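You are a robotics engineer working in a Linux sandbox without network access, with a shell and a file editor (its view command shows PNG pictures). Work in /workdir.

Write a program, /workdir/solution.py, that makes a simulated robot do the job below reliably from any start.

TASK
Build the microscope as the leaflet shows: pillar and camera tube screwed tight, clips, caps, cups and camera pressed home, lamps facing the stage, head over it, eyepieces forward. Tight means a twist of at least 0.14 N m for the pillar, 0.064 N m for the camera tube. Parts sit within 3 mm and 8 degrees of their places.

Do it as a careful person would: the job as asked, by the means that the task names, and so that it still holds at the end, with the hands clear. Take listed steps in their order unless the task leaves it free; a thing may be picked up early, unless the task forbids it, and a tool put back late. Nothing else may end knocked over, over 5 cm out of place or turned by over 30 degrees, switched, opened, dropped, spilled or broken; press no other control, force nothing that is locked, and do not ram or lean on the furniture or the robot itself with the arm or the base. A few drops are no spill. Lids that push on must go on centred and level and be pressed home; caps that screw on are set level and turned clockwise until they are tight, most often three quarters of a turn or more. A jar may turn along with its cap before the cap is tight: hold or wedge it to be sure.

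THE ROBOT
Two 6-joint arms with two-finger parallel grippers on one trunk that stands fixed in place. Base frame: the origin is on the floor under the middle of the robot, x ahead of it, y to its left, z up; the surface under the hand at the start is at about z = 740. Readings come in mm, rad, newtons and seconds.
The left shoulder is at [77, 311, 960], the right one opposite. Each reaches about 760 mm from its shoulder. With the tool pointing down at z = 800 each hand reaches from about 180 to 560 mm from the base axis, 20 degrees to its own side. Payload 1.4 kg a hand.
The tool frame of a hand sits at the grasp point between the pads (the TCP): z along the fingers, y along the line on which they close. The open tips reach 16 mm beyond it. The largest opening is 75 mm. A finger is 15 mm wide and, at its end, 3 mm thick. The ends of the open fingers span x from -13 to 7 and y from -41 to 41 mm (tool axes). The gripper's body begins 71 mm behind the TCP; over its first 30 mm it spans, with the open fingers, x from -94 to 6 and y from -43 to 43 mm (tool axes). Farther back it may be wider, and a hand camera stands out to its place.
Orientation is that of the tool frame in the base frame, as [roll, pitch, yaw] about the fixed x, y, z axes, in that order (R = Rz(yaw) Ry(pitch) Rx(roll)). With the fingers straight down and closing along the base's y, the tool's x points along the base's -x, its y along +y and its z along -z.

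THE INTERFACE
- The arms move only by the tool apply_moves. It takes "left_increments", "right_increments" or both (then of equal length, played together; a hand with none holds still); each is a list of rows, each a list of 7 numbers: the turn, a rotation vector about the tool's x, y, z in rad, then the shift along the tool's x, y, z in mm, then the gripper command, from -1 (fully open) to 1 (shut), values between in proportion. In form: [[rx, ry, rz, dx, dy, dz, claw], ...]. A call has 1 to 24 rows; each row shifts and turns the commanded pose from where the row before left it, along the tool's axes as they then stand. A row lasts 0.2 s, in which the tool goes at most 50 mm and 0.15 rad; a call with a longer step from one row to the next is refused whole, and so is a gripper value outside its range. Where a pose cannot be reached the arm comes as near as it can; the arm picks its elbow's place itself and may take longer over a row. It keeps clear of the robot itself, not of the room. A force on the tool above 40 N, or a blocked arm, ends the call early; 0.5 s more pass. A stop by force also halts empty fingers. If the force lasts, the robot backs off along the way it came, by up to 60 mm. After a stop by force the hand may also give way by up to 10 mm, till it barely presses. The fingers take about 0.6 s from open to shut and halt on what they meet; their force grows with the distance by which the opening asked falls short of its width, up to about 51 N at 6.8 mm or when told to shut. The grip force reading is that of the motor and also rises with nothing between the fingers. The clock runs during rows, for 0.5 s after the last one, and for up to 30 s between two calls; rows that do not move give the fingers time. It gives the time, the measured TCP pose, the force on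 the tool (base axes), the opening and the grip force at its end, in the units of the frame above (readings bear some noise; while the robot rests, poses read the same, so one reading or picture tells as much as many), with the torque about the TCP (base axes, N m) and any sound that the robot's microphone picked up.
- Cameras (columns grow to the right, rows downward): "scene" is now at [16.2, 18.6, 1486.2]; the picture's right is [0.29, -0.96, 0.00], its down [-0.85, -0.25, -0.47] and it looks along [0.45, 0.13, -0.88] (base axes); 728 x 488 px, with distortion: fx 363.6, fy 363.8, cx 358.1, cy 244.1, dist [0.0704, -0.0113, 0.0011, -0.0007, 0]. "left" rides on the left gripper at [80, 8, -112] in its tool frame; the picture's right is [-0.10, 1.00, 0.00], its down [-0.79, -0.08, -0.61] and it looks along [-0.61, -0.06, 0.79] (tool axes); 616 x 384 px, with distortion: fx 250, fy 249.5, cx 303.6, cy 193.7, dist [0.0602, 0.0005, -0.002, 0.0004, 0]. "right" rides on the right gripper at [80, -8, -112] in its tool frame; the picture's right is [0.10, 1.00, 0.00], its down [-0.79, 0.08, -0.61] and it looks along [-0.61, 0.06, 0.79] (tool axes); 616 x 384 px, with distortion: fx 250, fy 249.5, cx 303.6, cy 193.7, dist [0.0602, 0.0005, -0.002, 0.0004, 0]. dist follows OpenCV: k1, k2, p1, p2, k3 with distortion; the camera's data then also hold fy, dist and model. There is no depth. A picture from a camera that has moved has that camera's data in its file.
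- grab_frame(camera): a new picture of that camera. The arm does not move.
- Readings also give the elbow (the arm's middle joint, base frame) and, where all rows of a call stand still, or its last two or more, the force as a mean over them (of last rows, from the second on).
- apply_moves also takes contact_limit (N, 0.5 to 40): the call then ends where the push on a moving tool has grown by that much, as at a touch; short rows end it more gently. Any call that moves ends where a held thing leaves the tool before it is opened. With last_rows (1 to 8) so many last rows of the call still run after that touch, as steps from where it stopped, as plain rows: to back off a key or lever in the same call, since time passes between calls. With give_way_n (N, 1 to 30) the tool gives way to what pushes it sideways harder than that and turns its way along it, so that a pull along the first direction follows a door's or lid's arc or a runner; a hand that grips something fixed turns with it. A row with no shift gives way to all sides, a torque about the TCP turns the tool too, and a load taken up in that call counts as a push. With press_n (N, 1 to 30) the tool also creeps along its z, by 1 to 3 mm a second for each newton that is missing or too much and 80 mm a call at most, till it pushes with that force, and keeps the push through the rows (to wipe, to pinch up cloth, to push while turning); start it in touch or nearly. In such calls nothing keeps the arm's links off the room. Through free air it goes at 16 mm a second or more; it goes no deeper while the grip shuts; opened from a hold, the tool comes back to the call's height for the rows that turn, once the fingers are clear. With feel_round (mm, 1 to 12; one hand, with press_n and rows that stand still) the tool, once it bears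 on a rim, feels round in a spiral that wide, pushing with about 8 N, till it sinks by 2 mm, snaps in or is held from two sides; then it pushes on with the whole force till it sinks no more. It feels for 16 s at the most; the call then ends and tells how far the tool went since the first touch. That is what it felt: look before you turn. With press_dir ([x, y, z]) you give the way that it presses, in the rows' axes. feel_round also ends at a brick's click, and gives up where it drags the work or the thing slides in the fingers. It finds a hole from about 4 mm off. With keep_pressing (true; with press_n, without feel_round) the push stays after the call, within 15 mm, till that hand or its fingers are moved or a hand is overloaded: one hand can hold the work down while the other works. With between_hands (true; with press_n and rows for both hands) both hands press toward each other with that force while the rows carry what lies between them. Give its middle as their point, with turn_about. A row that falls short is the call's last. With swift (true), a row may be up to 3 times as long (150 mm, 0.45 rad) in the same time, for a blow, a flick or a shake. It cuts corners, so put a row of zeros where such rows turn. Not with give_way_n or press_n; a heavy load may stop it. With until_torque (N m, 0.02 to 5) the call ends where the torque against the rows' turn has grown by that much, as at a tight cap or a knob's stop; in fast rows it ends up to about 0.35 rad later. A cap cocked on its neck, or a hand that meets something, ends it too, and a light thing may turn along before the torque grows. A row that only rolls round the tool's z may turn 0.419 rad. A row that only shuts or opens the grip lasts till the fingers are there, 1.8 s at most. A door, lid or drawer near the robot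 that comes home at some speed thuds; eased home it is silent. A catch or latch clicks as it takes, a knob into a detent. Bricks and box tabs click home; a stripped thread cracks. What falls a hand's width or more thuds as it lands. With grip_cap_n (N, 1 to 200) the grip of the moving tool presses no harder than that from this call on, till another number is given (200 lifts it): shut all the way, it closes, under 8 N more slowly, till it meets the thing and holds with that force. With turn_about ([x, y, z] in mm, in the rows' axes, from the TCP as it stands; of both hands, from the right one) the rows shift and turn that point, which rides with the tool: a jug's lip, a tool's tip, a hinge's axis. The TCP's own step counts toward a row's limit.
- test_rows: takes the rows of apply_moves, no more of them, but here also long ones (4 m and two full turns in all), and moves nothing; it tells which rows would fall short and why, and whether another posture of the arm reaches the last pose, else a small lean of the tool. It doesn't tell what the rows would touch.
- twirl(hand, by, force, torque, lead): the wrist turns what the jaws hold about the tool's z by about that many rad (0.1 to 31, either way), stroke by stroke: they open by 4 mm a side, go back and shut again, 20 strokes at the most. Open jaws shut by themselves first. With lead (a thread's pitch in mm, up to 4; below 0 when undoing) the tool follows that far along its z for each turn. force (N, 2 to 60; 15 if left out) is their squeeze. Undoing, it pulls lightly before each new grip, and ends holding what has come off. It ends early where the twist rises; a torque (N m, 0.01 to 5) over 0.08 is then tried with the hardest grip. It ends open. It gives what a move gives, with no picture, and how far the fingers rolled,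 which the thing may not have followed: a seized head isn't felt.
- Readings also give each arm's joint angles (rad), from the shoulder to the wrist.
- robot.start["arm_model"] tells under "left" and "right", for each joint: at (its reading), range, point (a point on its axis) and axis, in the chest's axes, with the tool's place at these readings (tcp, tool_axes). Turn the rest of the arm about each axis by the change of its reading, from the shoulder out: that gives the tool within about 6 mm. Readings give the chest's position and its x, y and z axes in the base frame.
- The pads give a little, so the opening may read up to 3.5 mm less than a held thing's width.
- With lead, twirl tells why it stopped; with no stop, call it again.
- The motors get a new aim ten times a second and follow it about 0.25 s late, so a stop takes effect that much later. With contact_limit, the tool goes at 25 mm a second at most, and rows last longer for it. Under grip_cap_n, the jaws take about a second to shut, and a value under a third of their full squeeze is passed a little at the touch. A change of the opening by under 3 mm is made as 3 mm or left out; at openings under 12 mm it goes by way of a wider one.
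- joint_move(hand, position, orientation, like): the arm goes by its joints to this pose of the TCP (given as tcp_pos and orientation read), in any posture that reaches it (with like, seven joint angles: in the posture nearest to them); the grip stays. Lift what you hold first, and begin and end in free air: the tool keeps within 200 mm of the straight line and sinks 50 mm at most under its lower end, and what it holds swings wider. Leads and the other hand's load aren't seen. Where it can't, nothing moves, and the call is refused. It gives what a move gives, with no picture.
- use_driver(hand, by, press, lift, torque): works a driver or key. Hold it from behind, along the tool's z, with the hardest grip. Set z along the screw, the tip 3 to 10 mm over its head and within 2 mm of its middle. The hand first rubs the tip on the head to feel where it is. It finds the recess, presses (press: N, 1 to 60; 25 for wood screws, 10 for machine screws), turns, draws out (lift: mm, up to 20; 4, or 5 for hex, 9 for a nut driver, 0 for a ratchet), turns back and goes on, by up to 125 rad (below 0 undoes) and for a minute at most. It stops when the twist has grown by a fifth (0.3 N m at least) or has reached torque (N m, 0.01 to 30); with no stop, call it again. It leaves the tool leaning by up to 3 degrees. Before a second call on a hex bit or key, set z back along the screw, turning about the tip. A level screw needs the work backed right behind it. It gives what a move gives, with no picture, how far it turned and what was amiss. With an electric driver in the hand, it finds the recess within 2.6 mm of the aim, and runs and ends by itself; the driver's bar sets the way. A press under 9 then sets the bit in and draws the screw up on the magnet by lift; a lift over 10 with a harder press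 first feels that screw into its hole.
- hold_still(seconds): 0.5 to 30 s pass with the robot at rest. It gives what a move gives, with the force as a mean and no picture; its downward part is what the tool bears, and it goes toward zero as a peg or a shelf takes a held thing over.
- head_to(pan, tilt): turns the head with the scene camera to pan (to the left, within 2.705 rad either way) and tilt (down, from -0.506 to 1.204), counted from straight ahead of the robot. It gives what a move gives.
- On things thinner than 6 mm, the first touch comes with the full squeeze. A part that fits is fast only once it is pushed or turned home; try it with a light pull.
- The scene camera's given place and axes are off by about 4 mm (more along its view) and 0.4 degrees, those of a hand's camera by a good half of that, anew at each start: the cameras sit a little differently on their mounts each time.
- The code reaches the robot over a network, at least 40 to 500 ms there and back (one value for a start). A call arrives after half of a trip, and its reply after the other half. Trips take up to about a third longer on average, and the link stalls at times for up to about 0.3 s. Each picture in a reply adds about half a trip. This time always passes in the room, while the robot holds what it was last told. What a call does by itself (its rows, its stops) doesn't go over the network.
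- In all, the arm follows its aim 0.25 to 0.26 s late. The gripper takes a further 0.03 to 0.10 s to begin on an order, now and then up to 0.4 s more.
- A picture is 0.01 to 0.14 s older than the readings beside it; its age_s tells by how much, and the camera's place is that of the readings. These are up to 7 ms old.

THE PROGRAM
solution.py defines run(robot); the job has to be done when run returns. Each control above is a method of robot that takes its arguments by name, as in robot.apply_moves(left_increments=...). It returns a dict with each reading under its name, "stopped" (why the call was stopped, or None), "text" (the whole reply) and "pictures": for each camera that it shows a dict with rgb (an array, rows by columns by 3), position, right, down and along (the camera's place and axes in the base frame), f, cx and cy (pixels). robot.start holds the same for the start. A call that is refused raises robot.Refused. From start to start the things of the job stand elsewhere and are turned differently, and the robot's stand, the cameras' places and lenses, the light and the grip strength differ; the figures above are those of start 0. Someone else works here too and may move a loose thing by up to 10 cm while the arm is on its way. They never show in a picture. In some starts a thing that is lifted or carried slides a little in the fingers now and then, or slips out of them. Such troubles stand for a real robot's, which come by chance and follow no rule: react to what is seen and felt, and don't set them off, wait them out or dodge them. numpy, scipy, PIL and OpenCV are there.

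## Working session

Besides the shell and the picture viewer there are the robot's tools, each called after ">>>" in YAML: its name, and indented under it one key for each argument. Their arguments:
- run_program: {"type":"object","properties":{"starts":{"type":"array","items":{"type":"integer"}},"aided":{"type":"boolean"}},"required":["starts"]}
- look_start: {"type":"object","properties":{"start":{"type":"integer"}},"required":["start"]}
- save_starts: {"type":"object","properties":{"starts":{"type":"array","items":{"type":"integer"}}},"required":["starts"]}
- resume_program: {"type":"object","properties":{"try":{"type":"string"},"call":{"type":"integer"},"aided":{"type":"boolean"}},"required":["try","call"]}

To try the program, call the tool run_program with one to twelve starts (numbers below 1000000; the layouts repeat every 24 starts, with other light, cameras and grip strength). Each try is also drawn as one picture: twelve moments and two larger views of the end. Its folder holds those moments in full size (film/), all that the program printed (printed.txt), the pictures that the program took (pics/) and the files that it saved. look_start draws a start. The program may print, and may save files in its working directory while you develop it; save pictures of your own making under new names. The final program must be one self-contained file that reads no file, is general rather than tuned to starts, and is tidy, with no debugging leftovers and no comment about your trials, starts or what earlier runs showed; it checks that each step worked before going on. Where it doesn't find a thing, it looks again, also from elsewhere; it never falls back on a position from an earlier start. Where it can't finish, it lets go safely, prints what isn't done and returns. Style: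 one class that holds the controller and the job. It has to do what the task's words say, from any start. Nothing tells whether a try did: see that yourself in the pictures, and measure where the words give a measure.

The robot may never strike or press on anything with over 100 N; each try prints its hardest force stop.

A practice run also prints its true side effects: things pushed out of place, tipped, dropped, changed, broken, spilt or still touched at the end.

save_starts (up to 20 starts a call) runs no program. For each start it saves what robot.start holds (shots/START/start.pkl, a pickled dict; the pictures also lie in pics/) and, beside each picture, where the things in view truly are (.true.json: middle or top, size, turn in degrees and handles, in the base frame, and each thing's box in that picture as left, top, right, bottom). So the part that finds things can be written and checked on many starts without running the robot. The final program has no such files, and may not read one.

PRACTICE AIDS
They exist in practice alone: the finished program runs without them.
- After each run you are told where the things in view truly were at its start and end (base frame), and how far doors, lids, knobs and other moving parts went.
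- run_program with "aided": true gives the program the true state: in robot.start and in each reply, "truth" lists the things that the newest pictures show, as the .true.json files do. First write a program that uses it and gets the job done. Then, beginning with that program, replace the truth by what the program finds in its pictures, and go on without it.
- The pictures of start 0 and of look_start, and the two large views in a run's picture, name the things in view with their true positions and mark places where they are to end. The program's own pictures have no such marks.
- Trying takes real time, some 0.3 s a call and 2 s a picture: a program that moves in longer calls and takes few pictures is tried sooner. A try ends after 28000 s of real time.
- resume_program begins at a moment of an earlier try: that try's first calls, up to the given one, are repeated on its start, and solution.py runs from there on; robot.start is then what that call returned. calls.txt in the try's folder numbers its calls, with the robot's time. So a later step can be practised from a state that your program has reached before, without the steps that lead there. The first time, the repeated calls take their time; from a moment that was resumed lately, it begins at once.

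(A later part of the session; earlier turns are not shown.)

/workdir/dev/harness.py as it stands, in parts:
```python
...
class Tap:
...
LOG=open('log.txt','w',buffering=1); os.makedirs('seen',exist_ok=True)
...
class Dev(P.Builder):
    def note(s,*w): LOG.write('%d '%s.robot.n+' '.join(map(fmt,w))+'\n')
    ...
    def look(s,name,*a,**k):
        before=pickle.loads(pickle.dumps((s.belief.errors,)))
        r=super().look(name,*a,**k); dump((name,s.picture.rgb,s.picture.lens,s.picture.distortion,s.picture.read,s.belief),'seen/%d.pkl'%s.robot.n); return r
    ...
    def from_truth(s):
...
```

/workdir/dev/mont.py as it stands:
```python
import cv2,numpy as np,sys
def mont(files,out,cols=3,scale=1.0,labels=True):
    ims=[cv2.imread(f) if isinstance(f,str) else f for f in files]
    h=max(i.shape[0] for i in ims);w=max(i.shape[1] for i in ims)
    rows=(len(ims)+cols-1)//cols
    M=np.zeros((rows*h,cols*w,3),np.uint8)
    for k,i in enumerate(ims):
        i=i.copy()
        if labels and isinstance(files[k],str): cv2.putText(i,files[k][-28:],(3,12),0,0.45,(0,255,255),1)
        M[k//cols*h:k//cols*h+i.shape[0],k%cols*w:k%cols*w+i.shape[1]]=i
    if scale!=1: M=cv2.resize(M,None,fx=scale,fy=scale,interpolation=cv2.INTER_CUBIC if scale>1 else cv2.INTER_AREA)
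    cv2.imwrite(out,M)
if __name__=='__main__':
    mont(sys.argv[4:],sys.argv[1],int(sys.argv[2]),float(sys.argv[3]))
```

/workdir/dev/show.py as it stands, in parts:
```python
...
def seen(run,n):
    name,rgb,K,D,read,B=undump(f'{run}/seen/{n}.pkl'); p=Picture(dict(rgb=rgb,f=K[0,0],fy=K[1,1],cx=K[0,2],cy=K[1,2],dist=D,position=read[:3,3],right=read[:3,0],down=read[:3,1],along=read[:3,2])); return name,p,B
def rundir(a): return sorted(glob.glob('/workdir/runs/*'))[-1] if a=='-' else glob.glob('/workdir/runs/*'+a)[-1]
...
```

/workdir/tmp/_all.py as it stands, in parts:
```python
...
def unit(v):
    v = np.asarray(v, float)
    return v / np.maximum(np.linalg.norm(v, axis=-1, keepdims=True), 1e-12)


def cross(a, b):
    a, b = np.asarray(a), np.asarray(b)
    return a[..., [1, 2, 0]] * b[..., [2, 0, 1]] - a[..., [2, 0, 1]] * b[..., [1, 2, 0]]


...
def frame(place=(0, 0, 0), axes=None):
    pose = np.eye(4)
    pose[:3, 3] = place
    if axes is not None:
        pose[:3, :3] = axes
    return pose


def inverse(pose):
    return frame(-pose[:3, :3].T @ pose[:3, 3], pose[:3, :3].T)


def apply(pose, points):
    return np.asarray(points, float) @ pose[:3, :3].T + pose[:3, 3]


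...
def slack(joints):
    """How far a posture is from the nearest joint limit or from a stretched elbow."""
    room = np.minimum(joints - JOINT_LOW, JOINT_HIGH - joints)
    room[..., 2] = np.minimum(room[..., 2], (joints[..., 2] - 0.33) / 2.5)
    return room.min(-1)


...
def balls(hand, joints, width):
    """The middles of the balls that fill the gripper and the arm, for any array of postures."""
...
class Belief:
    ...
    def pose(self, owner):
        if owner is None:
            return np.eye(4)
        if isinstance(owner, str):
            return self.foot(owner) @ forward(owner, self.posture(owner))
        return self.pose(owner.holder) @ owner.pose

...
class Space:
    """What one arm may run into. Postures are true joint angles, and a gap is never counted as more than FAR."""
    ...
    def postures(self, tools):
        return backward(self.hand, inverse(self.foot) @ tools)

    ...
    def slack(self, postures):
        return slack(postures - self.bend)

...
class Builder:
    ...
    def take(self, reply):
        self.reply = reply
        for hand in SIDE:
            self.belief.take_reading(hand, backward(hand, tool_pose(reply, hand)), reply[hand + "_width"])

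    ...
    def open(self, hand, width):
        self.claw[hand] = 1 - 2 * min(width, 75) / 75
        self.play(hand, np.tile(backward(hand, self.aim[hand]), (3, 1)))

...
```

View /workdir/tmp/m.png

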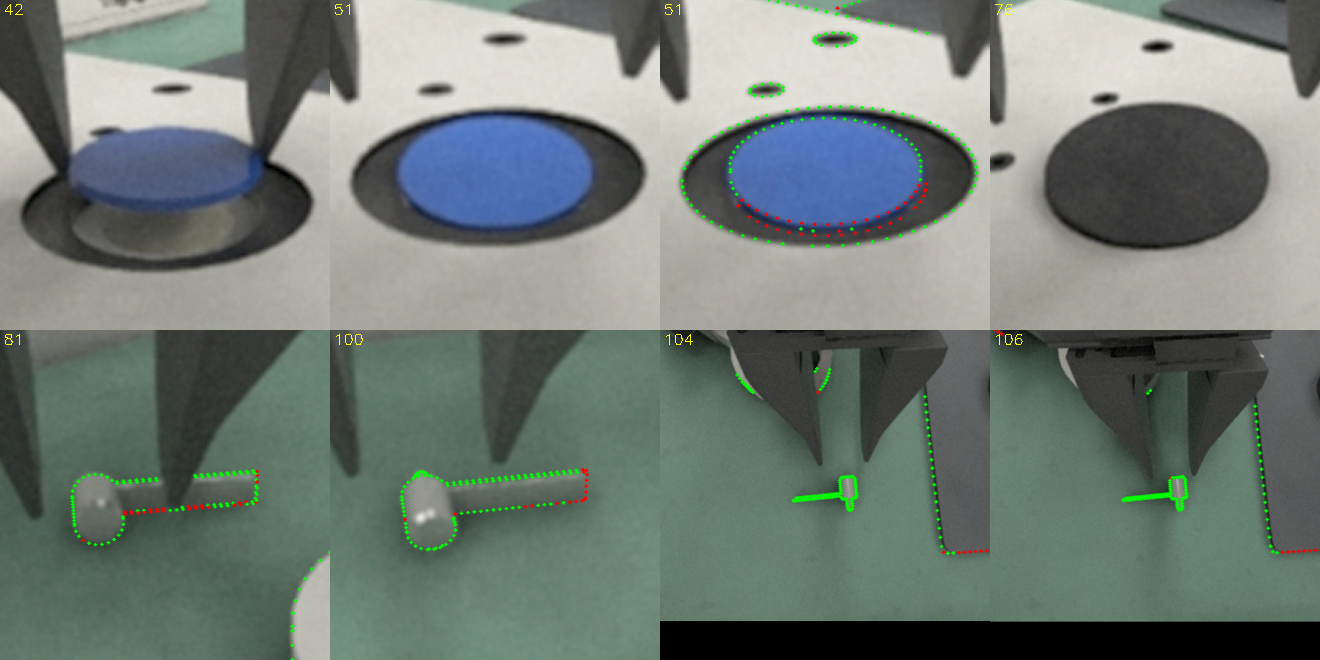

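```bash
cd /workdir && cat > dev/t26.py <<'EOF'
from show import *
name,p,B=seen(rundir('-'),106); sp=Space(B,'left'); T=B.pose('left')@frame(14*Z); q=sp.postures(T)
P=apply(sp.foot,balls('left',q,B.width['left'])); g=sp.gap(P[None],RADII)[0]
for i in np.argsort(g)[:14]: print(i,BALLS[i] if i<len(BALLS) else 'link',g[i].round(1),P[i])
arm=[t for t in B.things if t.kind=='arm'][0]; c=apply(inverse(T)@B.pose(arm),arm.shape.sparse); c=c[c[:,2]<-20]; print(c[np.argsort(np.linalg.norm(c-[-50,0,-60],axis=1))[:8]])
EOF
python dev/t26.py; python -c "
import cv2
a=cv2.imread('/workdir/runs/013_start1/film/11_221s.png');print(a.shape)
b=cv2.imread('/workdir/runs/013_start1/film.png');print(b.shape);h=b.shape[0];cv2.imwrite('/workdir/tmp/m.png',b[int(h*0.58):])"
```

```text
0 [-2.46  1.62 14.7   1.61  0.5 ] 2.1 [465.81 420.85 743.67]
1 [-2.46 -1.62 14.7   1.61 -0.5 ] 2.9 [438.1  419.99 744.5 ]
3 [ 1.71 -1.62 14.7   1.61 -0.5 ] 3.3 [438.05 423.54 746.69]
6 [-4.83  1.9  11.    1.88  0.5 ] 3.7 [466.27 416.9  745.57]
5 [ 5.89 -1.62 14.7   1.61 -0.5 ] 3.7 [438.01 427.1  748.87]
4 [ 5.89  1.62 14.7   1.61  0.5 ] 3.8 [465.72 427.96 748.05]
9 [ 0.39 -1.9  11.    1.88 -0.5 ] 4.2 [437.94 420.47 749.15]
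2 [ 1.71  1.62 14.7   1.61  0.5 ] 4.3 [465.76 424.41 745.86]
7 [-4.83 -1.9  11.    1.88 -0.5 ] 4.5 [437.99 416.02 746.42]
11 [ 5.62 -1.9  11.    1.88 -0.5 ] 5.0 [437.88 424.93 751.89]
52 [-38.14  11.24 -40.     8.57   0.5 ] 5.1 [478.09 362.15 771.27]
88 [-86.   65.  -70.    8.   -0.5] 5.5 [509.09 306.61 770.87]
12 [-7.72  2.25  6.5   2.21  0.5 ] 5.7 [466.84 412.1  747.88]
10 [ 5.62  1.9  11.    1.88  0.5 ] 6.0 [466.16 425.81 751.05]
[[-61.28   3.79 -37.28]
 [-66.31   1.95 -40.26]
 [-67.5    8.98 -41.26]
 [-56.27  11.26 -34.53]
 [-75.66   4.98 -46.06]
 [-52.4   10.42 -32.14]
 [-76.75   1.51 -46.59]
 [-70.53   9.17 -36.28]]
(400, 640, 3)
(1000, 1280, 3)
```

View /workdir/tmp/m.png

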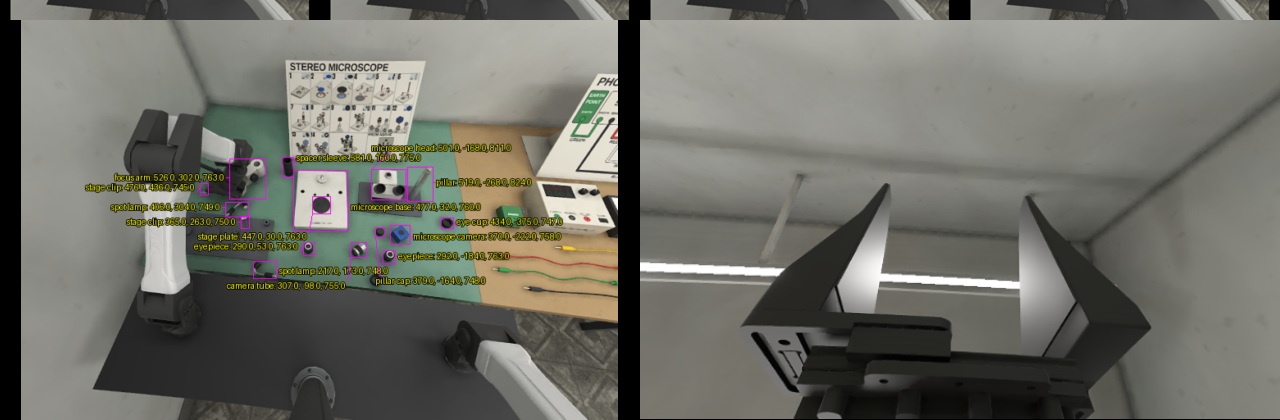

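```bash
cd /workdir && cp solution.py dev/sol_mech.py && cat > solution.py <<'EOF'
exec(open('/workdir/dev/harness.py').read())
def run(robot):
    b=Dev(Tap(robot)); b.from_truth(); B=b.belief
    try:
        b.take(b.robot.head_to(pan=0.1,tilt=0.6)); 
        z=P.unit([0,-1,0.]); v=P.unit([0.82,0,-0.57])
        for w in (25,75):
            b.open('left',w)
            for a in (0,45,90,135,180,225,270,315):
                x=P.rot(a*P.DEG*z)@v; R=np.column_stack([x,P.cross(z,x),z]); T=P.frame(np.array([290,-30,1290])+44*x,R); q=P.Space(B,'left').postures(T)
                if P.slack(q)>0.08 and a%90==0 or P.slack(q)>0.08 and w==25:
                    b.go('left',T); b.look('scene'); b.note(w,a)
    except Exception: LOG.write(traceback.format_exc())
EOF
```

```text
(no output)
```

>>> run_program:
  starts: [0]

```text
start 0: the program ran to its end; ended at 100 s after 43 calls; force stops 0; side effects: none; picture: runs/014_start0/film.png
truly, at the start (base frame, mm): microscope base middle [455.0, 130.0, 760.0], turned -91.0 degrees; blue filter middle [314.0, 537.0, 755.0], turned -90.0 degrees; stage plate middle [314.0, 457.0, 756.0], turned -90.0 degrees; spot lamp middle [461.0, 598.0, 748.0], turned 132.0 degrees; spot lamp middle [235.0, 143.0, 748.0], turned -15.0 degrees; spacer sleeve middle [605.0, 297.0, 775.0], turned -25.0 degrees; focus arm middle [490.0, 438.0, 763.0], turned -2.0 degrees; microscope head middle [485.0, -49.0, 809.0], turned 69.0 degrees; eyepiece middle [302.0, 34.0, 763.0], turned 71.0 degrees; eyepiece middle [384.0, -10.0, 763.0], turned -113.0 degrees; stage clip middle [406.0, 409.0, 745.0], turned 124.0 degrees; stage clip middle [226.0, 595.0, 745.0], turned 94.0 degrees; pillar middle [528.0, -152.0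, 824.0], turned -92.0 degrees; pillar cap middle [332.0, -241.0, 748.0], turned 20.0 degrees; camera tube middle [488.0, -306.0, 755.0], turned -148.0 degrees; microscope camera middle [364.0, -180.0, 758.0], turned 8.0 degrees
truly, at the end (base frame, mm): microscope base middle [455.0, 130.0, 760.0], turned -91.0 degrees; blue filter middle [314.0, 537.0, 755.0], turned -90.0 degrees; stage plate middle [314.0, 457.0, 756.0], turned -90.0 degrees; spot lamp middle [235.0, 143.0, 748.0], turned -15.0 degrees; spacer sleeve middle [605.0, 297.0, 775.0], turned -25.0 degrees; focus arm middle [490.0, 438.0, 763.0], turned -2.0 degrees; microscope head middle [485.0, -49.0, 809.0], turned 69.0 degrees; eyepiece middle [384.0, -10.0, 763.0], turned -113.0 degrees; stage clip middle [406.0, 409.0, 745.0], turned 124.0 degrees; pillar middle [528.0, -152.0, 824.0], turned -92.0 degrees; camera tube middle [488.0, -306.0, 755.0], turned -148.0 degrees; microscope camera middle [364.0, -180.0, 758.0], turned 8.0 degrees; eye cup middle [426.0, -227.0, 747.0], turned 99.0 degrees
```

```bash
cd /workdir && cat $(ls -d runs/* | tail -1)/log.txt
```

```text
25 == SAVED survey cpu 2
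29 25 0
31 25 45
34 25 225
36 25 270
38 25 315
41 75 0
43 75 270
```

```bash
cd /workdir && ls -la src dev && wc -l src/*.py dev/harness.py dev/lib.py dev/show.py
```

```text
dev:
total 176
drwxr-xr-x  3 agent agent 4096 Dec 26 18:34 .
drwxr-xr-x 10 agent agent 4096 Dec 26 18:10 ..
drwxr-xr-x  2 agent agent 4096 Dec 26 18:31 __pycache__
-rw-r--r--  1 agent agent 2149 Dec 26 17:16 ba.py
-rw-r--r--  1 agent agent 1115 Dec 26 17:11 crops.py
-rw-r--r--  1 agent agent 3833 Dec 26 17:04 ctl.py
-rw-r--r--  1 agent agent 2653 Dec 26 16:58 geo.py
-rw-r--r--  1 agent agent 3583 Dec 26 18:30 harness.py
-rw-r--r--  1 agent agent 4968 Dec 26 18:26 lib.py
-rw-r--r--  1 agent agent 5299 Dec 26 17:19 models.py
-rw-r--r--  1 agent agent  751 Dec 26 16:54 mont.py
-rw-r--r--  1 agent agent 1605 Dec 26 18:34 show.py
-rw-r--r--  1 agent agent  449 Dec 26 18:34 sol_mech.py
-rw-r--r--  1 agent agent 5282 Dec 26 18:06 survey_run.py
-rw-r--r--  1 agent agent  701 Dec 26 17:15 t1.py
-rw-r--r--  1 agent agent  487 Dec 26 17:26 t10.py
-rw-r--r--  1 agent agent 2022 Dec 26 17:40 t11.py
-rw-r--r--  1 agent agent 2491 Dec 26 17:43 t12.py
-rw-r--r--  1 agent agent  536 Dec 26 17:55 t13.py
-rw-r--r--  1 agent agent  568 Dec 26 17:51 t14.py
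-rw-r--r--  1 agent agent 1014 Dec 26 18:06 t15.py
-rw-r--r--  1 agent agent 2232 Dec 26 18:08 t16.py
-rw-r--r--  1 agent agent 1289 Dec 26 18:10 t17.py
-rw-r--r--  1 agent agent 2256 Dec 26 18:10 t18.py
-rw-r--r--  1 agent agent  205 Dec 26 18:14 t19.py
-rw-r--r--  1 agent agent  779 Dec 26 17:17 t2.py
-rw-r--r--  1 agent agent 1342 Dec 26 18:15 t20.py
-rw-r--r--  1 agent agent 1508 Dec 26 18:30 t21.py
-rw-r--r--  1 agent agent  704 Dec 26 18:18 t22.py
-rw-r--r--  1 agent agent  993 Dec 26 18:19 t23.py
-rw-r--r--  1 agent agent  172 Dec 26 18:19 t24.py
-rw-r--r--  1 agent agent  541 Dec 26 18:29 t25.py
-rw-r--r--  1 agent agent  466 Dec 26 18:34 t26.py
-rw-r--r--  1 agent agent 2258 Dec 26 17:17 t3.py
-rw-r--r--  1 agent agent 1862 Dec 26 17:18 t4.py
-rw-r--r--  1 agent agent 1307 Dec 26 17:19 t5.py
-rw-r--r--  1 agent agent  673 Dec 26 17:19 t6.py
-rw-r--r--  1 agent agent 1973 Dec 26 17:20 t7.py
-rw-r--r--  1 agent agent 1978 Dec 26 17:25 t8.py
-rw-r--r--  1 agent agent 1909 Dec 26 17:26 t9.py
-rw-r--r--  1 agent agent  544 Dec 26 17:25 v.py

src:
total 112
drwxr-xr-x  2 agent agent  4096 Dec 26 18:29 .
drwxr-xr-x 10 agent agent  4096 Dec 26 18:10 ..
-rw-r--r--  1 agent agent  2592 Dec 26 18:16 a_geometry.py
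-rw-r--r--  1 agent agent  9904 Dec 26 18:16 b_shapes.py
-rw-r--r--  1 agent agent  6424 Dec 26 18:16 c_parts.py
-rw-r--r--  1 agent agent 10623 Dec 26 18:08 d_picture.py
-rw-r--r--  1 agent agent  5942 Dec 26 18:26 e_kinematics.py
-rw-r--r--  1 agent agent 10594 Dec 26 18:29 f_belief.py
-rw-r--r--  1 agent agent  6764 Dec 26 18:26 g_grips.py
-rw-r--r--  1 agent agent 13537 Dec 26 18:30 h_space.py
-rw-r--r--  1 agent agent  9282 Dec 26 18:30 k_control.py
-rw-r--r--  1 agent agent  2350 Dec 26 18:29 l_seeing.py
-rw-r--r--  1 agent agent  5814 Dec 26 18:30 m_job.py
   99 src/a_geometry.py
  173 src/b_shapes.py
   96 src/c_parts.py
  185 src/d_picture.py
  125 src/e_kinematics.py
  201 src/f_belief.py
  127 src/g_grips.py
  231 src/h_space.py
  168 src/k_control.py
   32 src/l_seeing.py
  115 src/m_job.py
   58 dev/harness.py
   73 dev/lib.py
   21 dev/show.py
 1704 total
```

```bash
cd /workdir && cat src/a_geometry.py src/b_shapes.py src/c_parts.py
```

```text
import math

import cv2
import numpy as np
from scipy.sparse.csgraph import dijkstra
from scipy.spatial import ConvexHull
from scipy.spatial.distance import cdist
from scipy.spatial.transform import Rotation

X, Y, Z = np.eye(3)
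DEG = math.pi / 180


# ---------------------------------------------------------------- rigid motions (mm, rad)

def unit(v):
    v = np.asarray(v, float)
    return v / np.maximum(np.linalg.norm(v, axis=-1, keepdims=True), 1e-12)


def cross(a, b):
    a, b = np.asarray(a), np.asarray(b)
    return a[..., [1, 2, 0]] * b[..., [2, 0, 1]] - a[..., [2, 0, 1]] * b[..., [1, 2, 0]]


def rot(vector):
    return cv2.Rodrigues(np.array(vector, float))[0]


def rotvec(matrix):
    r = matrix[:3, :3]
    v = np.array([r[2, 1] - r[1, 2], r[0, 2] - r[2, 0], r[1, 0] - r[0, 1]]) / 2
    sine, cosine = math.sqrt(v @ v), (r[0, 0] + r[1, 1] + r[2, 2] - 1) / 2
    if cosine < -0.99:
        return Rotation.from_matrix(r).as_rotvec()
    return v * (math.atan2(sine, cosine) / sine) if sine > 1e-12 else v


def frame(place=(0, 0, 0), axes=None):
    pose = np.eye(4)
    pose[:3, 3] = place
    if axes is not None:
        pose[:3, :3] = axes
    return pose


def inverse(pose):
    return frame(-pose[:3, :3].T @ pose[:3, 3], pose[:3, :3].T)


def apply(pose, points):
    return np.asarray(points, float) @ pose[:3, :3].T + pose[:3, 3]


def shifted(pose, by):
    return frame(pose[:3, 3] + by, pose[:3, :3])


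def turned(pose, vector, about):
    r = rot(vector)
    return frame(about + r @ (pose[:3, 3] - about), r @ pose[:3, :3])


def nudged(pose, step):
    """The pose shifted by step[:3] and turned in place by step[3:], both in the outer frame's axes."""
    return frame(pose[:3, 3] + step[:3], rot(step[3:]) @ pose[:3, :3])


def difference(pose, other):
    """The step that nudges other onto pose."""
    return np.concatenate([pose[:3, 3] - other[:3, 3], rotvec(pose[:3, :3] @ other[:3, :3].T)])


def lever(arm):
    """Maps a step at one point to the same motion at a point that lies by arm from it."""
    m = np.eye(6)
    m[:3, 3:] = [[0, arm[2], -arm[1]], [-arm[2], 0, arm[0]], [arm[1], -arm[0], 0]]
    return m


def swing(a, b):
    """The shortest turn from direction a to direction b, as a rotation vector."""
    axis = cross(unit(a), unit(b))
    return unit(axis) * math.atan2(np.linalg.norm(axis), unit(a) @ unit(b))


def angle(a, b):
    return math.acos(min(1.0, max(-1.0, unit(a) @ unit(b))))


def square(axes):
    u, _, v = np.linalg.svd(axes)
    return u @ v


def wrap(a):
    return (a + math.pi) % (2 * math.pi) - math.pi


# ---------------------------------------------------------------- shapes made of turned and flat-sided pieces

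MAT, WHITE, BLACK, METAL, BLUE, TRAY, CREAM, HAND, NOTHING = range(9)
COLOURS = np.array([[100, 148, 122], [210, 212, 206], [48, 49, 50], [160, 165, 162], [45, 92, 175],
                    [88, 90, 100], [215, 220, 180], [52, 55, 54], [130, 140, 135]], float)


def lathe(profile, at=(0, 0, 0), axis=Z):
    """A turned piece: (radius, height, material up to the next point) round its section."""
    return "lathe", np.array(profile, float), np.array(at, float), unit(axis)


def rod(start, end, radius, material):
    length = np.linalg.norm(np.subtract(end, start))
    section = [(0, 0), (radius, 0), (radius, length), (0, length)]
    return lathe([(r, z, material) for r, z in section], start, np.subtract(end, start))


def solid(corners, material, rounding=0.0):
    return "solid", np.array(corners, float), material, rounding


def block(low, high, material, rounding=0.0, pose=None):
    corners = [(x, y, z) for x in (low[0] + rounding, high[0] - rounding) for y in (low[1] + rounding, high[1] - rounding)
               for z in (low[2] + rounding, high[2] - rounding)]
    return solid(corners if pose is None else apply(pose, corners), material, rounding)


class Shape:
    """Gives a thing's outlines as seen from any point, what rays meet on it and how far points are from it."""

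    def __init__(self, *pieces, bores=(), spacing=2.5):
        self.bores = bores
        self.lathes = [piece[1:] for piece in pieces if piece[0] == "lathe"]
        self.templates = {}
        cones, self.solids, rims, flanks, ridges, cloud = [], [], [], [], [], []
        for piece in pieces:
            if piece[0] == "lathe":
                self._add_lathe(*piece[1:], spacing, cones, rims, flanks, cloud)
            else:
                self._add_solid(*piece[1:], spacing, ridges, cloud)
        self.cones = np.array(cones).reshape(-1, 11)
        self.rims = np.concatenate(rims) if rims else np.zeros((0, 6))
        self.flanks = np.concatenate(flanks) if flanks else np.zeros((0, 8))
        self.ridges = np.concatenate(ridges) if ridges else np.zeros((0, 13))
        self.cloud = np.concatenate(cloud)
        self.sparse = self.cloud[np.unique((self.cloud / 9).round(), axis=0, return_index=True)[1]]
        self.low, self.high = self.cloud.min(0), self.cloud.max(0)
        self.middle = (self.low + self.high) / 2
        self.radius = np.linalg.norm(self.cloud - self.middle, axis=1).max() + 1

    @staticmethod
    def _add_lathe(profile, at, axis, spacing, cones, rims, flanks, cloud):
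        u = unit(cross(axis, X if abs(axis[0]) < 0.9 else Y))
        v = cross(axis, u)

        def ring(radius, height, step):
            a = np.linspace(0, 2 * math.pi, int(np.clip(2 * math.pi * radius / step, 12, 72)), endpoint=False)[:, None]
            return at + height * axis + radius * (np.cos(a) * u + np.sin(a) * v), np.cos(a) * v - np.sin(a) * u

        for radius, height, _ in profile:
            if radius > 0:
                rims.append(np.hstack(ring(radius, height, spacing)))
        for (r0, z0, material), (r1, z1, _) in zip(profile, profile[1:]):
            cones.append([*at, *axis, r0, z0, r1, z1, material])
            for f in np.linspace(0, 1, int(math.hypot(r1 - r0, z1 - z0) / 6) + 2):
                cloud.append(ring(r0 + f * (r1 - r0), z0 + f * (z1 - z0), 6)[0])
            if abs(z1 - z0) > 1.4:
                count = max(1, int(abs(z1 - z0) / spacing))
                f = (np.arange(count)[:, None] + 0.5) / count
                flanks.append(np.hstack([at + (z0 + f * (z1 - z0)) * axis, np.tile(axis, (count, 1)),
                                         r0 + f * (r1 - r0), np.full((count, 1), (r1 - r0) / (z1 - z0))]))

    def _add_solid(self, corners, material, rounding, spacing, ridges, cloud):
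        hull = ConvexHull(corners)
        planes = np.unique(hull.equations.round(5), axis=0)
        planes[:, 3] -= 0.7 * rounding
        self.solids.append((planes, material))
        found = []
        for i, near in enumerate(hull.neighbors):
            for j in near[near > i]:
                n0, n1 = hull.equations[i, :3], hull.equations[j, :3]
                if n0 @ n1 < 0.9999:
                    found.append((tuple(np.intersect1d(hull.simplices[i], hull.simplices[j])), n0, n1))
        for ends, n0, n1 in sorted(found, key=lambda edge: edge[0]):
            a, b = corners[list(ends)]
            count = int(np.clip(np.linalg.norm(b - a) / spacing, 1, 48))
            points = a + (np.arange(count)[:, None] + 0.5) / count * (b - a)
            ridges.append(np.hstack([points, np.tile([*unit(b - a), *n0, *n1, rounding], (count, 1))]))
            cloud.append(np.vstack([a, points[::2], b]) + rounding * unit(n0 + n1))

    def outline(self, eye):
        """Points on the edges that an eye may see, their directions, and which of them exist for this eye."""
        middle, axis, radius, slope = self.flanks[:, :3], self.flanks[:, 3:6], self.flanks[:, 6:7], self.flanks[:, 7:8]
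        up = ((eye - middle) * axis).sum(1, keepdims=True)
        out = eye - middle - up * axis
        cosine = (radius + slope * up) / np.maximum(np.linalg.norm(out, axis=1, keepdims=True), 1e-6)
        sine = np.sqrt(np.maximum(1 - cosine ** 2, 0))
        sides = [cosine * unit(out) + way * sine * cross(axis, unit(out)) for way in (1, -1)]
        point, along, n0, n1 = (self.ridges[:, i:i + 3] for i in (0, 3, 6, 9))
        normal = unit(cross(along, point - eye))
        normal *= np.sign((normal * (n0 + n1)).sum(1, keepdims=True))
        grazed = (((eye - point) * n0).sum(1) > 0) != (((eye - point) * n1).sum(1) > 0)
        normal[~grazed] = unit(n0 + n1)[~grazed]
        points = [self.rims[:, :3], *(middle + radius * side for side in sides), point + self.ridges[:, 12:] * normal]
        directions = [self.rims[:, 3:], *(unit(axis + slope * side) for side in sides), along]
        exists = [np.ones(len(self.rims), bool), sine[:, 0] > 0, sine[:, 0] > 0, grazed | (self.ridges[:, 12] == 0)]
        return np.concatenate(points), np.concatenate(directions), np.concatenate(exists)

    def cast(self, eye, rays):
        """How far each unit ray from the eye goes to this shape, and the material it meets."""
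        depth, material = np.full(len(rays), np.inf), np.full(len(rays), NOTHING)
        gap = self.middle - eye
        ahead = rays @ gap
        near = np.flatnonzero((gap @ gap - ahead ** 2 < self.radius ** 2) & (ahead > -self.radius))
        if not len(near):
            return depth, material
        rays, hits, kinds = rays[near], [], []
        with np.errstate(all="ignore"):
            if len(self.cones):
                start, axis = eye - self.cones[:, :3], self.cones[:, 3:6]
                r0, z0, r1, z1, kind = self.cones[:, 6:].T
                height, climb = (start * axis).sum(1), rays @ axis.T
                a, b, c = 1 - climb ** 2, rays @ start.T - height * climb, (start ** 2).sum(1) - height ** 2
                flat = np.abs(z1 - z0) < 1e-2
                t = (z0[flat] - height[flat]) / climb[:, flat]
                off = (a[:, flat] * t + 2 * b[:, flat]) * t + c[flat]
                hits.append(np.where((t > 0) & ((off - r0[flat] ** 2) * (off - r1[flat] ** 2) <= 0), t, np.inf))
                kinds.append(kind[flat])
                r0, z0, r1, z1, height, climb = r0[~flat], z0[~flat], r1[~flat], z1[~flat], height[~flat], climb[:, ~flat]
                slope = (r1 - r0) / (z1 - z0)
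                wide, widen = r0 + slope * (height - z0), slope * climb
                a, b, c = a[:, ~flat] - widen ** 2, b[:, ~flat] - wide * widen, c[~flat] - wide ** 2
                root = np.sqrt(b * b - a * c)
                for t in ((-b - root) / a, (-b + root) / a):
                    z = height + t * climb
                    hits.append(np.where((t > 0) & ((z - z0) * (z - z1) <= 0), t, np.inf))
                    kinds.append(kind[~flat])
            for planes, kind in self.solids:
                closing = rays @ planes[:, :3].T
                t = -(planes[:, :3] @ eye + planes[:, 3]) / closing
                enter = np.where(closing < 0, t, -np.inf).max(1)
                met = (enter > 0) & (enter < np.where(closing >= 0, t, np.inf).min(1))
                for x, y, radius in self.bores:
                    met &= np.hypot(eye[0] + enter * rays[:, 0] - x, eye[1] + enter * rays[:, 1] - y) > radius
                hits.append(np.where(met, enter, np.inf)[:, None])
                kinds.append([kind])
        hits = np.hstack(hits)
        first = hits.argmin(1)
        depth[near] = hits[np.arange(len(near)), first]
        material[near] = np.concatenate(kinds)[first]
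        return depth, material

    def distance(self, points):
        """The distance of points from the surface, below zero inside."""
        least = np.full(len(points), np.inf)
        for profile, at, axis in self.lathes:
            z = ((points - at) @ axis)[:, None]
            r = np.sqrt(np.maximum(((points - at) ** 2).sum(1, keepdims=True) - z * z, 0)) - profile[:-1, 0]
            z = z - profile[:-1, 1]
            dr, dz = np.diff(profile[:, :2], axis=0).T
            f = np.clip((r * dr + z * dz) / (dr * dr + dz * dz + 1e-9), 0, 1)
            inside = (((z >= 0) != (z >= dz)) & ((z * dr - r * dz) * dz > 0)).sum(1) % 2
            least = np.minimum(least, np.sqrt(((r - f * dr) ** 2 + (z - f * dz) ** 2).min(1)) * (1 - 2 * inside))
        for planes, _ in self.solids:
            out = points @ planes[:, :3].T + planes[:, 3]
            out = np.linalg.norm(np.maximum(out, 0), axis=1) + np.minimum(out.max(1), 0)
            for x, y, radius in self.bores:
                out = np.maximum(out, radius - np.hypot(points[:, 0] - x, points[:, 1] - y))
            least = np.minimum(least, out)
        return least


# ---------------------------------------------------------------- the kit

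DECK = 22.0
TUBE_AXIS = np.array([0, -math.sin(30 * DEG), math.cos(30 * DEG)])


def ring(inner, outer, height, material, at=(0, 0, 0)):
    return lathe([(r, z, material) for r, z in ((inner, 0), (outer, 0), (outer, height), (inner, height), (inner, 0))], at)


def socket(x, y, mouth, bore):
    section = [(0, 0), (mouth, 0), (mouth, DECK), (bore, DECK - 2), (bore, DECK - 10), (0, DECK - 10)]
    return lathe([(r, z, BLACK) for r, z in section], (x, y, 0))


def post(x, y, radius, bore, height):
    return lathe([(0, 0, TRAY), (radius, 0, TRAY), (radius, height, TRAY), (bore, height, TRAY), (bore, 6, TRAY),
                  (0, 6, TRAY)], (x, y, 0))


SOCKETS = [(x, 10, 4.4, 2.2) for x in (-22, 22)] + [(x, 22, 6.4, 4.2) for x in (-64, 64)]
GOOSENECK = [(0, 0, 24.5), (0, -0.3, 45.6), (0, -6, 56.7), (0, -20.7, 61.1)]
SHAPES = {
    "base": Shape(
        block((-85, -110, 0), (85, 110, DECK), WHITE), *(socket(*s) for s in SOCKETS),
        lathe([(0, 0, WHITE), (30.3, 0, WHITE), (30.3, DECK, BLACK), (30.2, DECK - 4.2, BLACK), (20.1, DECK - 4.2, WHITE),
               (20.1, DECK - 7.2, WHITE), (13.8, DECK - 7.2, CREAM), (0, DECK - 7.2, CREAM)], (0, -30, 0)),
        lathe([(0, DECK, WHITE), (18, DECK, WHITE), (18, 28, WHITE), (4.2, 28, METAL), (4.2, 41, METAL), (0, 41, METAL)],
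              (0, 75, 0)),
        bores=[s[:3] for s in SOCKETS] + [(0, -30, 30.2)]),
    "filter": Shape(rod((0, 0, 0), (0, 0, 3), 20, BLUE)),
    "plate": Shape(rod((0, 0, 0), (0, 0, 5), 30, BLACK)),
    "clip": Shape(
        lathe([(r, z, METAL) for r, z in ((0, -8), (1.2, -8), (1.9, -6.5), (1.9, 0), (5.5, 0), (5.5, 13.5), (4.5, 14.5),
                                          (0, 14.5))]),
        block((-4.2, -38.8, 2.2), (4.2, -4.5, 3.2), METAL), spacing=1.5),
    "lamp": Shape(
        lathe([(0, -11, METAL), (3, -11, METAL), (4, -9.5, METAL), (4, 0, BLACK), (7.3, 0, BLACK), (7.3, 20.5, BLACK),
               (5.2, 24.5, BLACK), (0, 24.5, BLACK)]),
        *(rod(a, b, 2.4, METAL) for a, b in zip(GOOSENECK, GOOSENECK[1:])),
        lathe([(0, 0, BLACK), (4.8, 0, BLACK), (8.5, 6.4, BLACK), (8.5, 20.5, BLACK), (7.3, 20.5, CREAM), (0, 20.5, CREAM)],
              (0, -15.2, 59.7), (0, -math.cos(32 * DEG), -math.sin(32 * DEG))), spacing=2),
    "pillar": Shape(lathe([(r, z, METAL) for r, z in ((0, 13), (4.3, 13), (4.3, 0), (11, 0), (11, 148.8), (9, 150.8),
                                                      (7.2, 150.8), (7.2, 158), (0, 158))])),
    "sleeve": Shape(ring(11.5, 16, 70, BLACK)),
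    "arm": Shape(
        ring(11.8, 22.2, 46, WHITE), ring(27, 34.2, 17.5, WHITE, (0, -105.5, 0)),
        block((-17, -58.5, 0), (17, -14, 46), WHITE, 1), block((-15, -76.5, 0), (15, -56, 17.6), WHITE, 1),
        *(lathe([(0, 17, BLACK), (14.35, 17, BLACK), (14.35, 31, BLACK), (13.3, 32, BLACK), (0, 32, BLACK)],
                (0, -39.4, 26.7), way * X) for way in (1, -1))),
    "cap": Shape(lathe([(r, z, BLACK) for r, z in ((0, 8), (7.3, 8), (7.3, 0), (13, 0), (13, 12.2), (11.1, 16), (0, 16))]),
                 spacing=2),
    "head": Shape(
        lathe([(0, -33, BLACK), (20.5, -33, BLACK), (25, -23, BLACK), (25, 0, WHITE), (32, 0, WHITE), (32, 6, WHITE),
               (29.4, 11, BLACK), (29.4, 23, WHITE), (29.4, 27.4, WHITE), (0, 27.4, WHITE)]),
        block((-28, -26, 27.4), (28, 32, 61), WHITE, 3), block((-45, -56.5, 30), (45, -20.5, 56.5), WHITE, 3),
        lathe([(0, 61, METAL), (10, 61, METAL), (10, 67.5, METAL), (7.2, 67.5, BLACK), (0, 67.5, BLACK)], (0, 8, 0)),
        *(lathe([(r, z, BLACK) for r, z in ((0, -42), (15, -42), (15, 0), (12, 0), (12, -21), (0, -21))],
                (x, -56.4, 82.7), TUBE_AXIS) for x in (-28, 28))),
    "tube": Shape(lathe([(0, 10, BLACK), (10, 10, METAL), (10, 0, METAL), (15, 0, METAL), (15, 13.4, BLACK),
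                         (15, 27.1, METAL), (15, 32.1, METAL), (14, 33.1, METAL), (10.2, 33.1, BLACK), (10.2, 39.3, BLACK),
                         (0, 39.3, BLACK)]), spacing=2),
    "camera": Shape(
        block((-19, -19, 6), (19, 19, 36), BLUE, 2.3), ring(10.4, 15, 6, BLACK), rod((0, 0, 35), (0, 0, 36.1), 9, BLACK),
        spacing=2),
    "eyepiece": Shape(lathe([(0, -19.5, METAL), (11.3, -19.5, METAL), (11.3, 0, BLACK), (14.5, 0, BLACK), (14.5, 23.3, BLACK),
                             (12.5, 23.3, BLACK), (12.5, 26.4, BLACK), (11.2, 27.9, BLACK), (10.2, 27.9, WHITE),
                             (7.1, 27.9, BLACK), (0, 27.9, BLACK)]), spacing=2),
    "cup": Shape(lathe([(r, z, BLACK) for r, z in ((12.4, 0), (15.8, 0), (16.9, 13.5), (12.4, 13.5), (10, 6), (12.4, 5),
                                                   (12.4, 0))]), spacing=2),
    "wide tray": Shape(
        block((-120, -70, 0), (180, 70, 4.5), TRAY), rod((0, 0, 4.5), (0, 0, 14), 15, TRAY),
        rod((-80, 0, 4.5), (-80, 0, 14), 12, TRAY), post(71, 12, 7, 3, 19), post(116, 12, 7, 3, 19),
        post(159, 52, 9.5, 4.6, 21), post(159, -27, 9.5, 4.6, 21), spacing=4),
    "small tray": Shape(block((-170, -68, 0), (40, 52, 4.5), TRAY), ring(26, 32, 42, TRAY, (-100, 0, 0)), spacing=4),
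    "leaflet": Shape(block((0, -218, 0), (4, 218, 308), WHITE, pose=frame(axes=rot(38 * DEG * Y))), spacing=10),
}
WEIGHTS = {"head": 0.35, "pillar": 0.15, "arm": 0.15}


def finger(way):
    tip, waist, root, foot = ([(x, way * y, z) for x in (7.5, back) for y in (inner, outer)]
                              for z, back, inner, outer in FINGER_SECTIONS)
    return Shape(solid(tip + waist, HAND), solid(waist + root + foot, HAND), spacing=2)


FINGER_SECTIONS = [(16.2, -3, 0, 3), (-9, -21, 0.1, 6.8), (-50, -55, 3.5, 24), (-71, -62, 4.5, 24)]
FINGERS = {way: finger(way) for way in (1, -1)}
GRIPPER = Shape(block((-94, -52, -101), (6, 52, -71), NOTHING), block((-2, -64, -72), (9, 64, -59), NOTHING),
                rod((-44, 0, -100), (-44, 0, -200), 38, NOTHING), block((-10, -14, -140), (98, 14, -127), NOTHING), spacing=50)
LINKS = [Shape(rod((0, 0, -45), (0, 0, length + 45), 52, NOTHING), spacing=50) for length in (264, 252, 74)]
BENCH = Shape(block((0, -600, 0), (1100, -45, 25), NOTHING), block((450, -600, 0), (1100, -60, 120), NOTHING), spacing=50)
TRUNK = Shape(block((-200, -405, 815), (157, 405, 897), NOTHING), rod((0, 0, 897), (0, 0, 1400), 35, NOTHING),
              *(rod((60, y, 897), (60, y, 1000), 55, NOTHING) for y in (300, -300)), spacing=50)
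```

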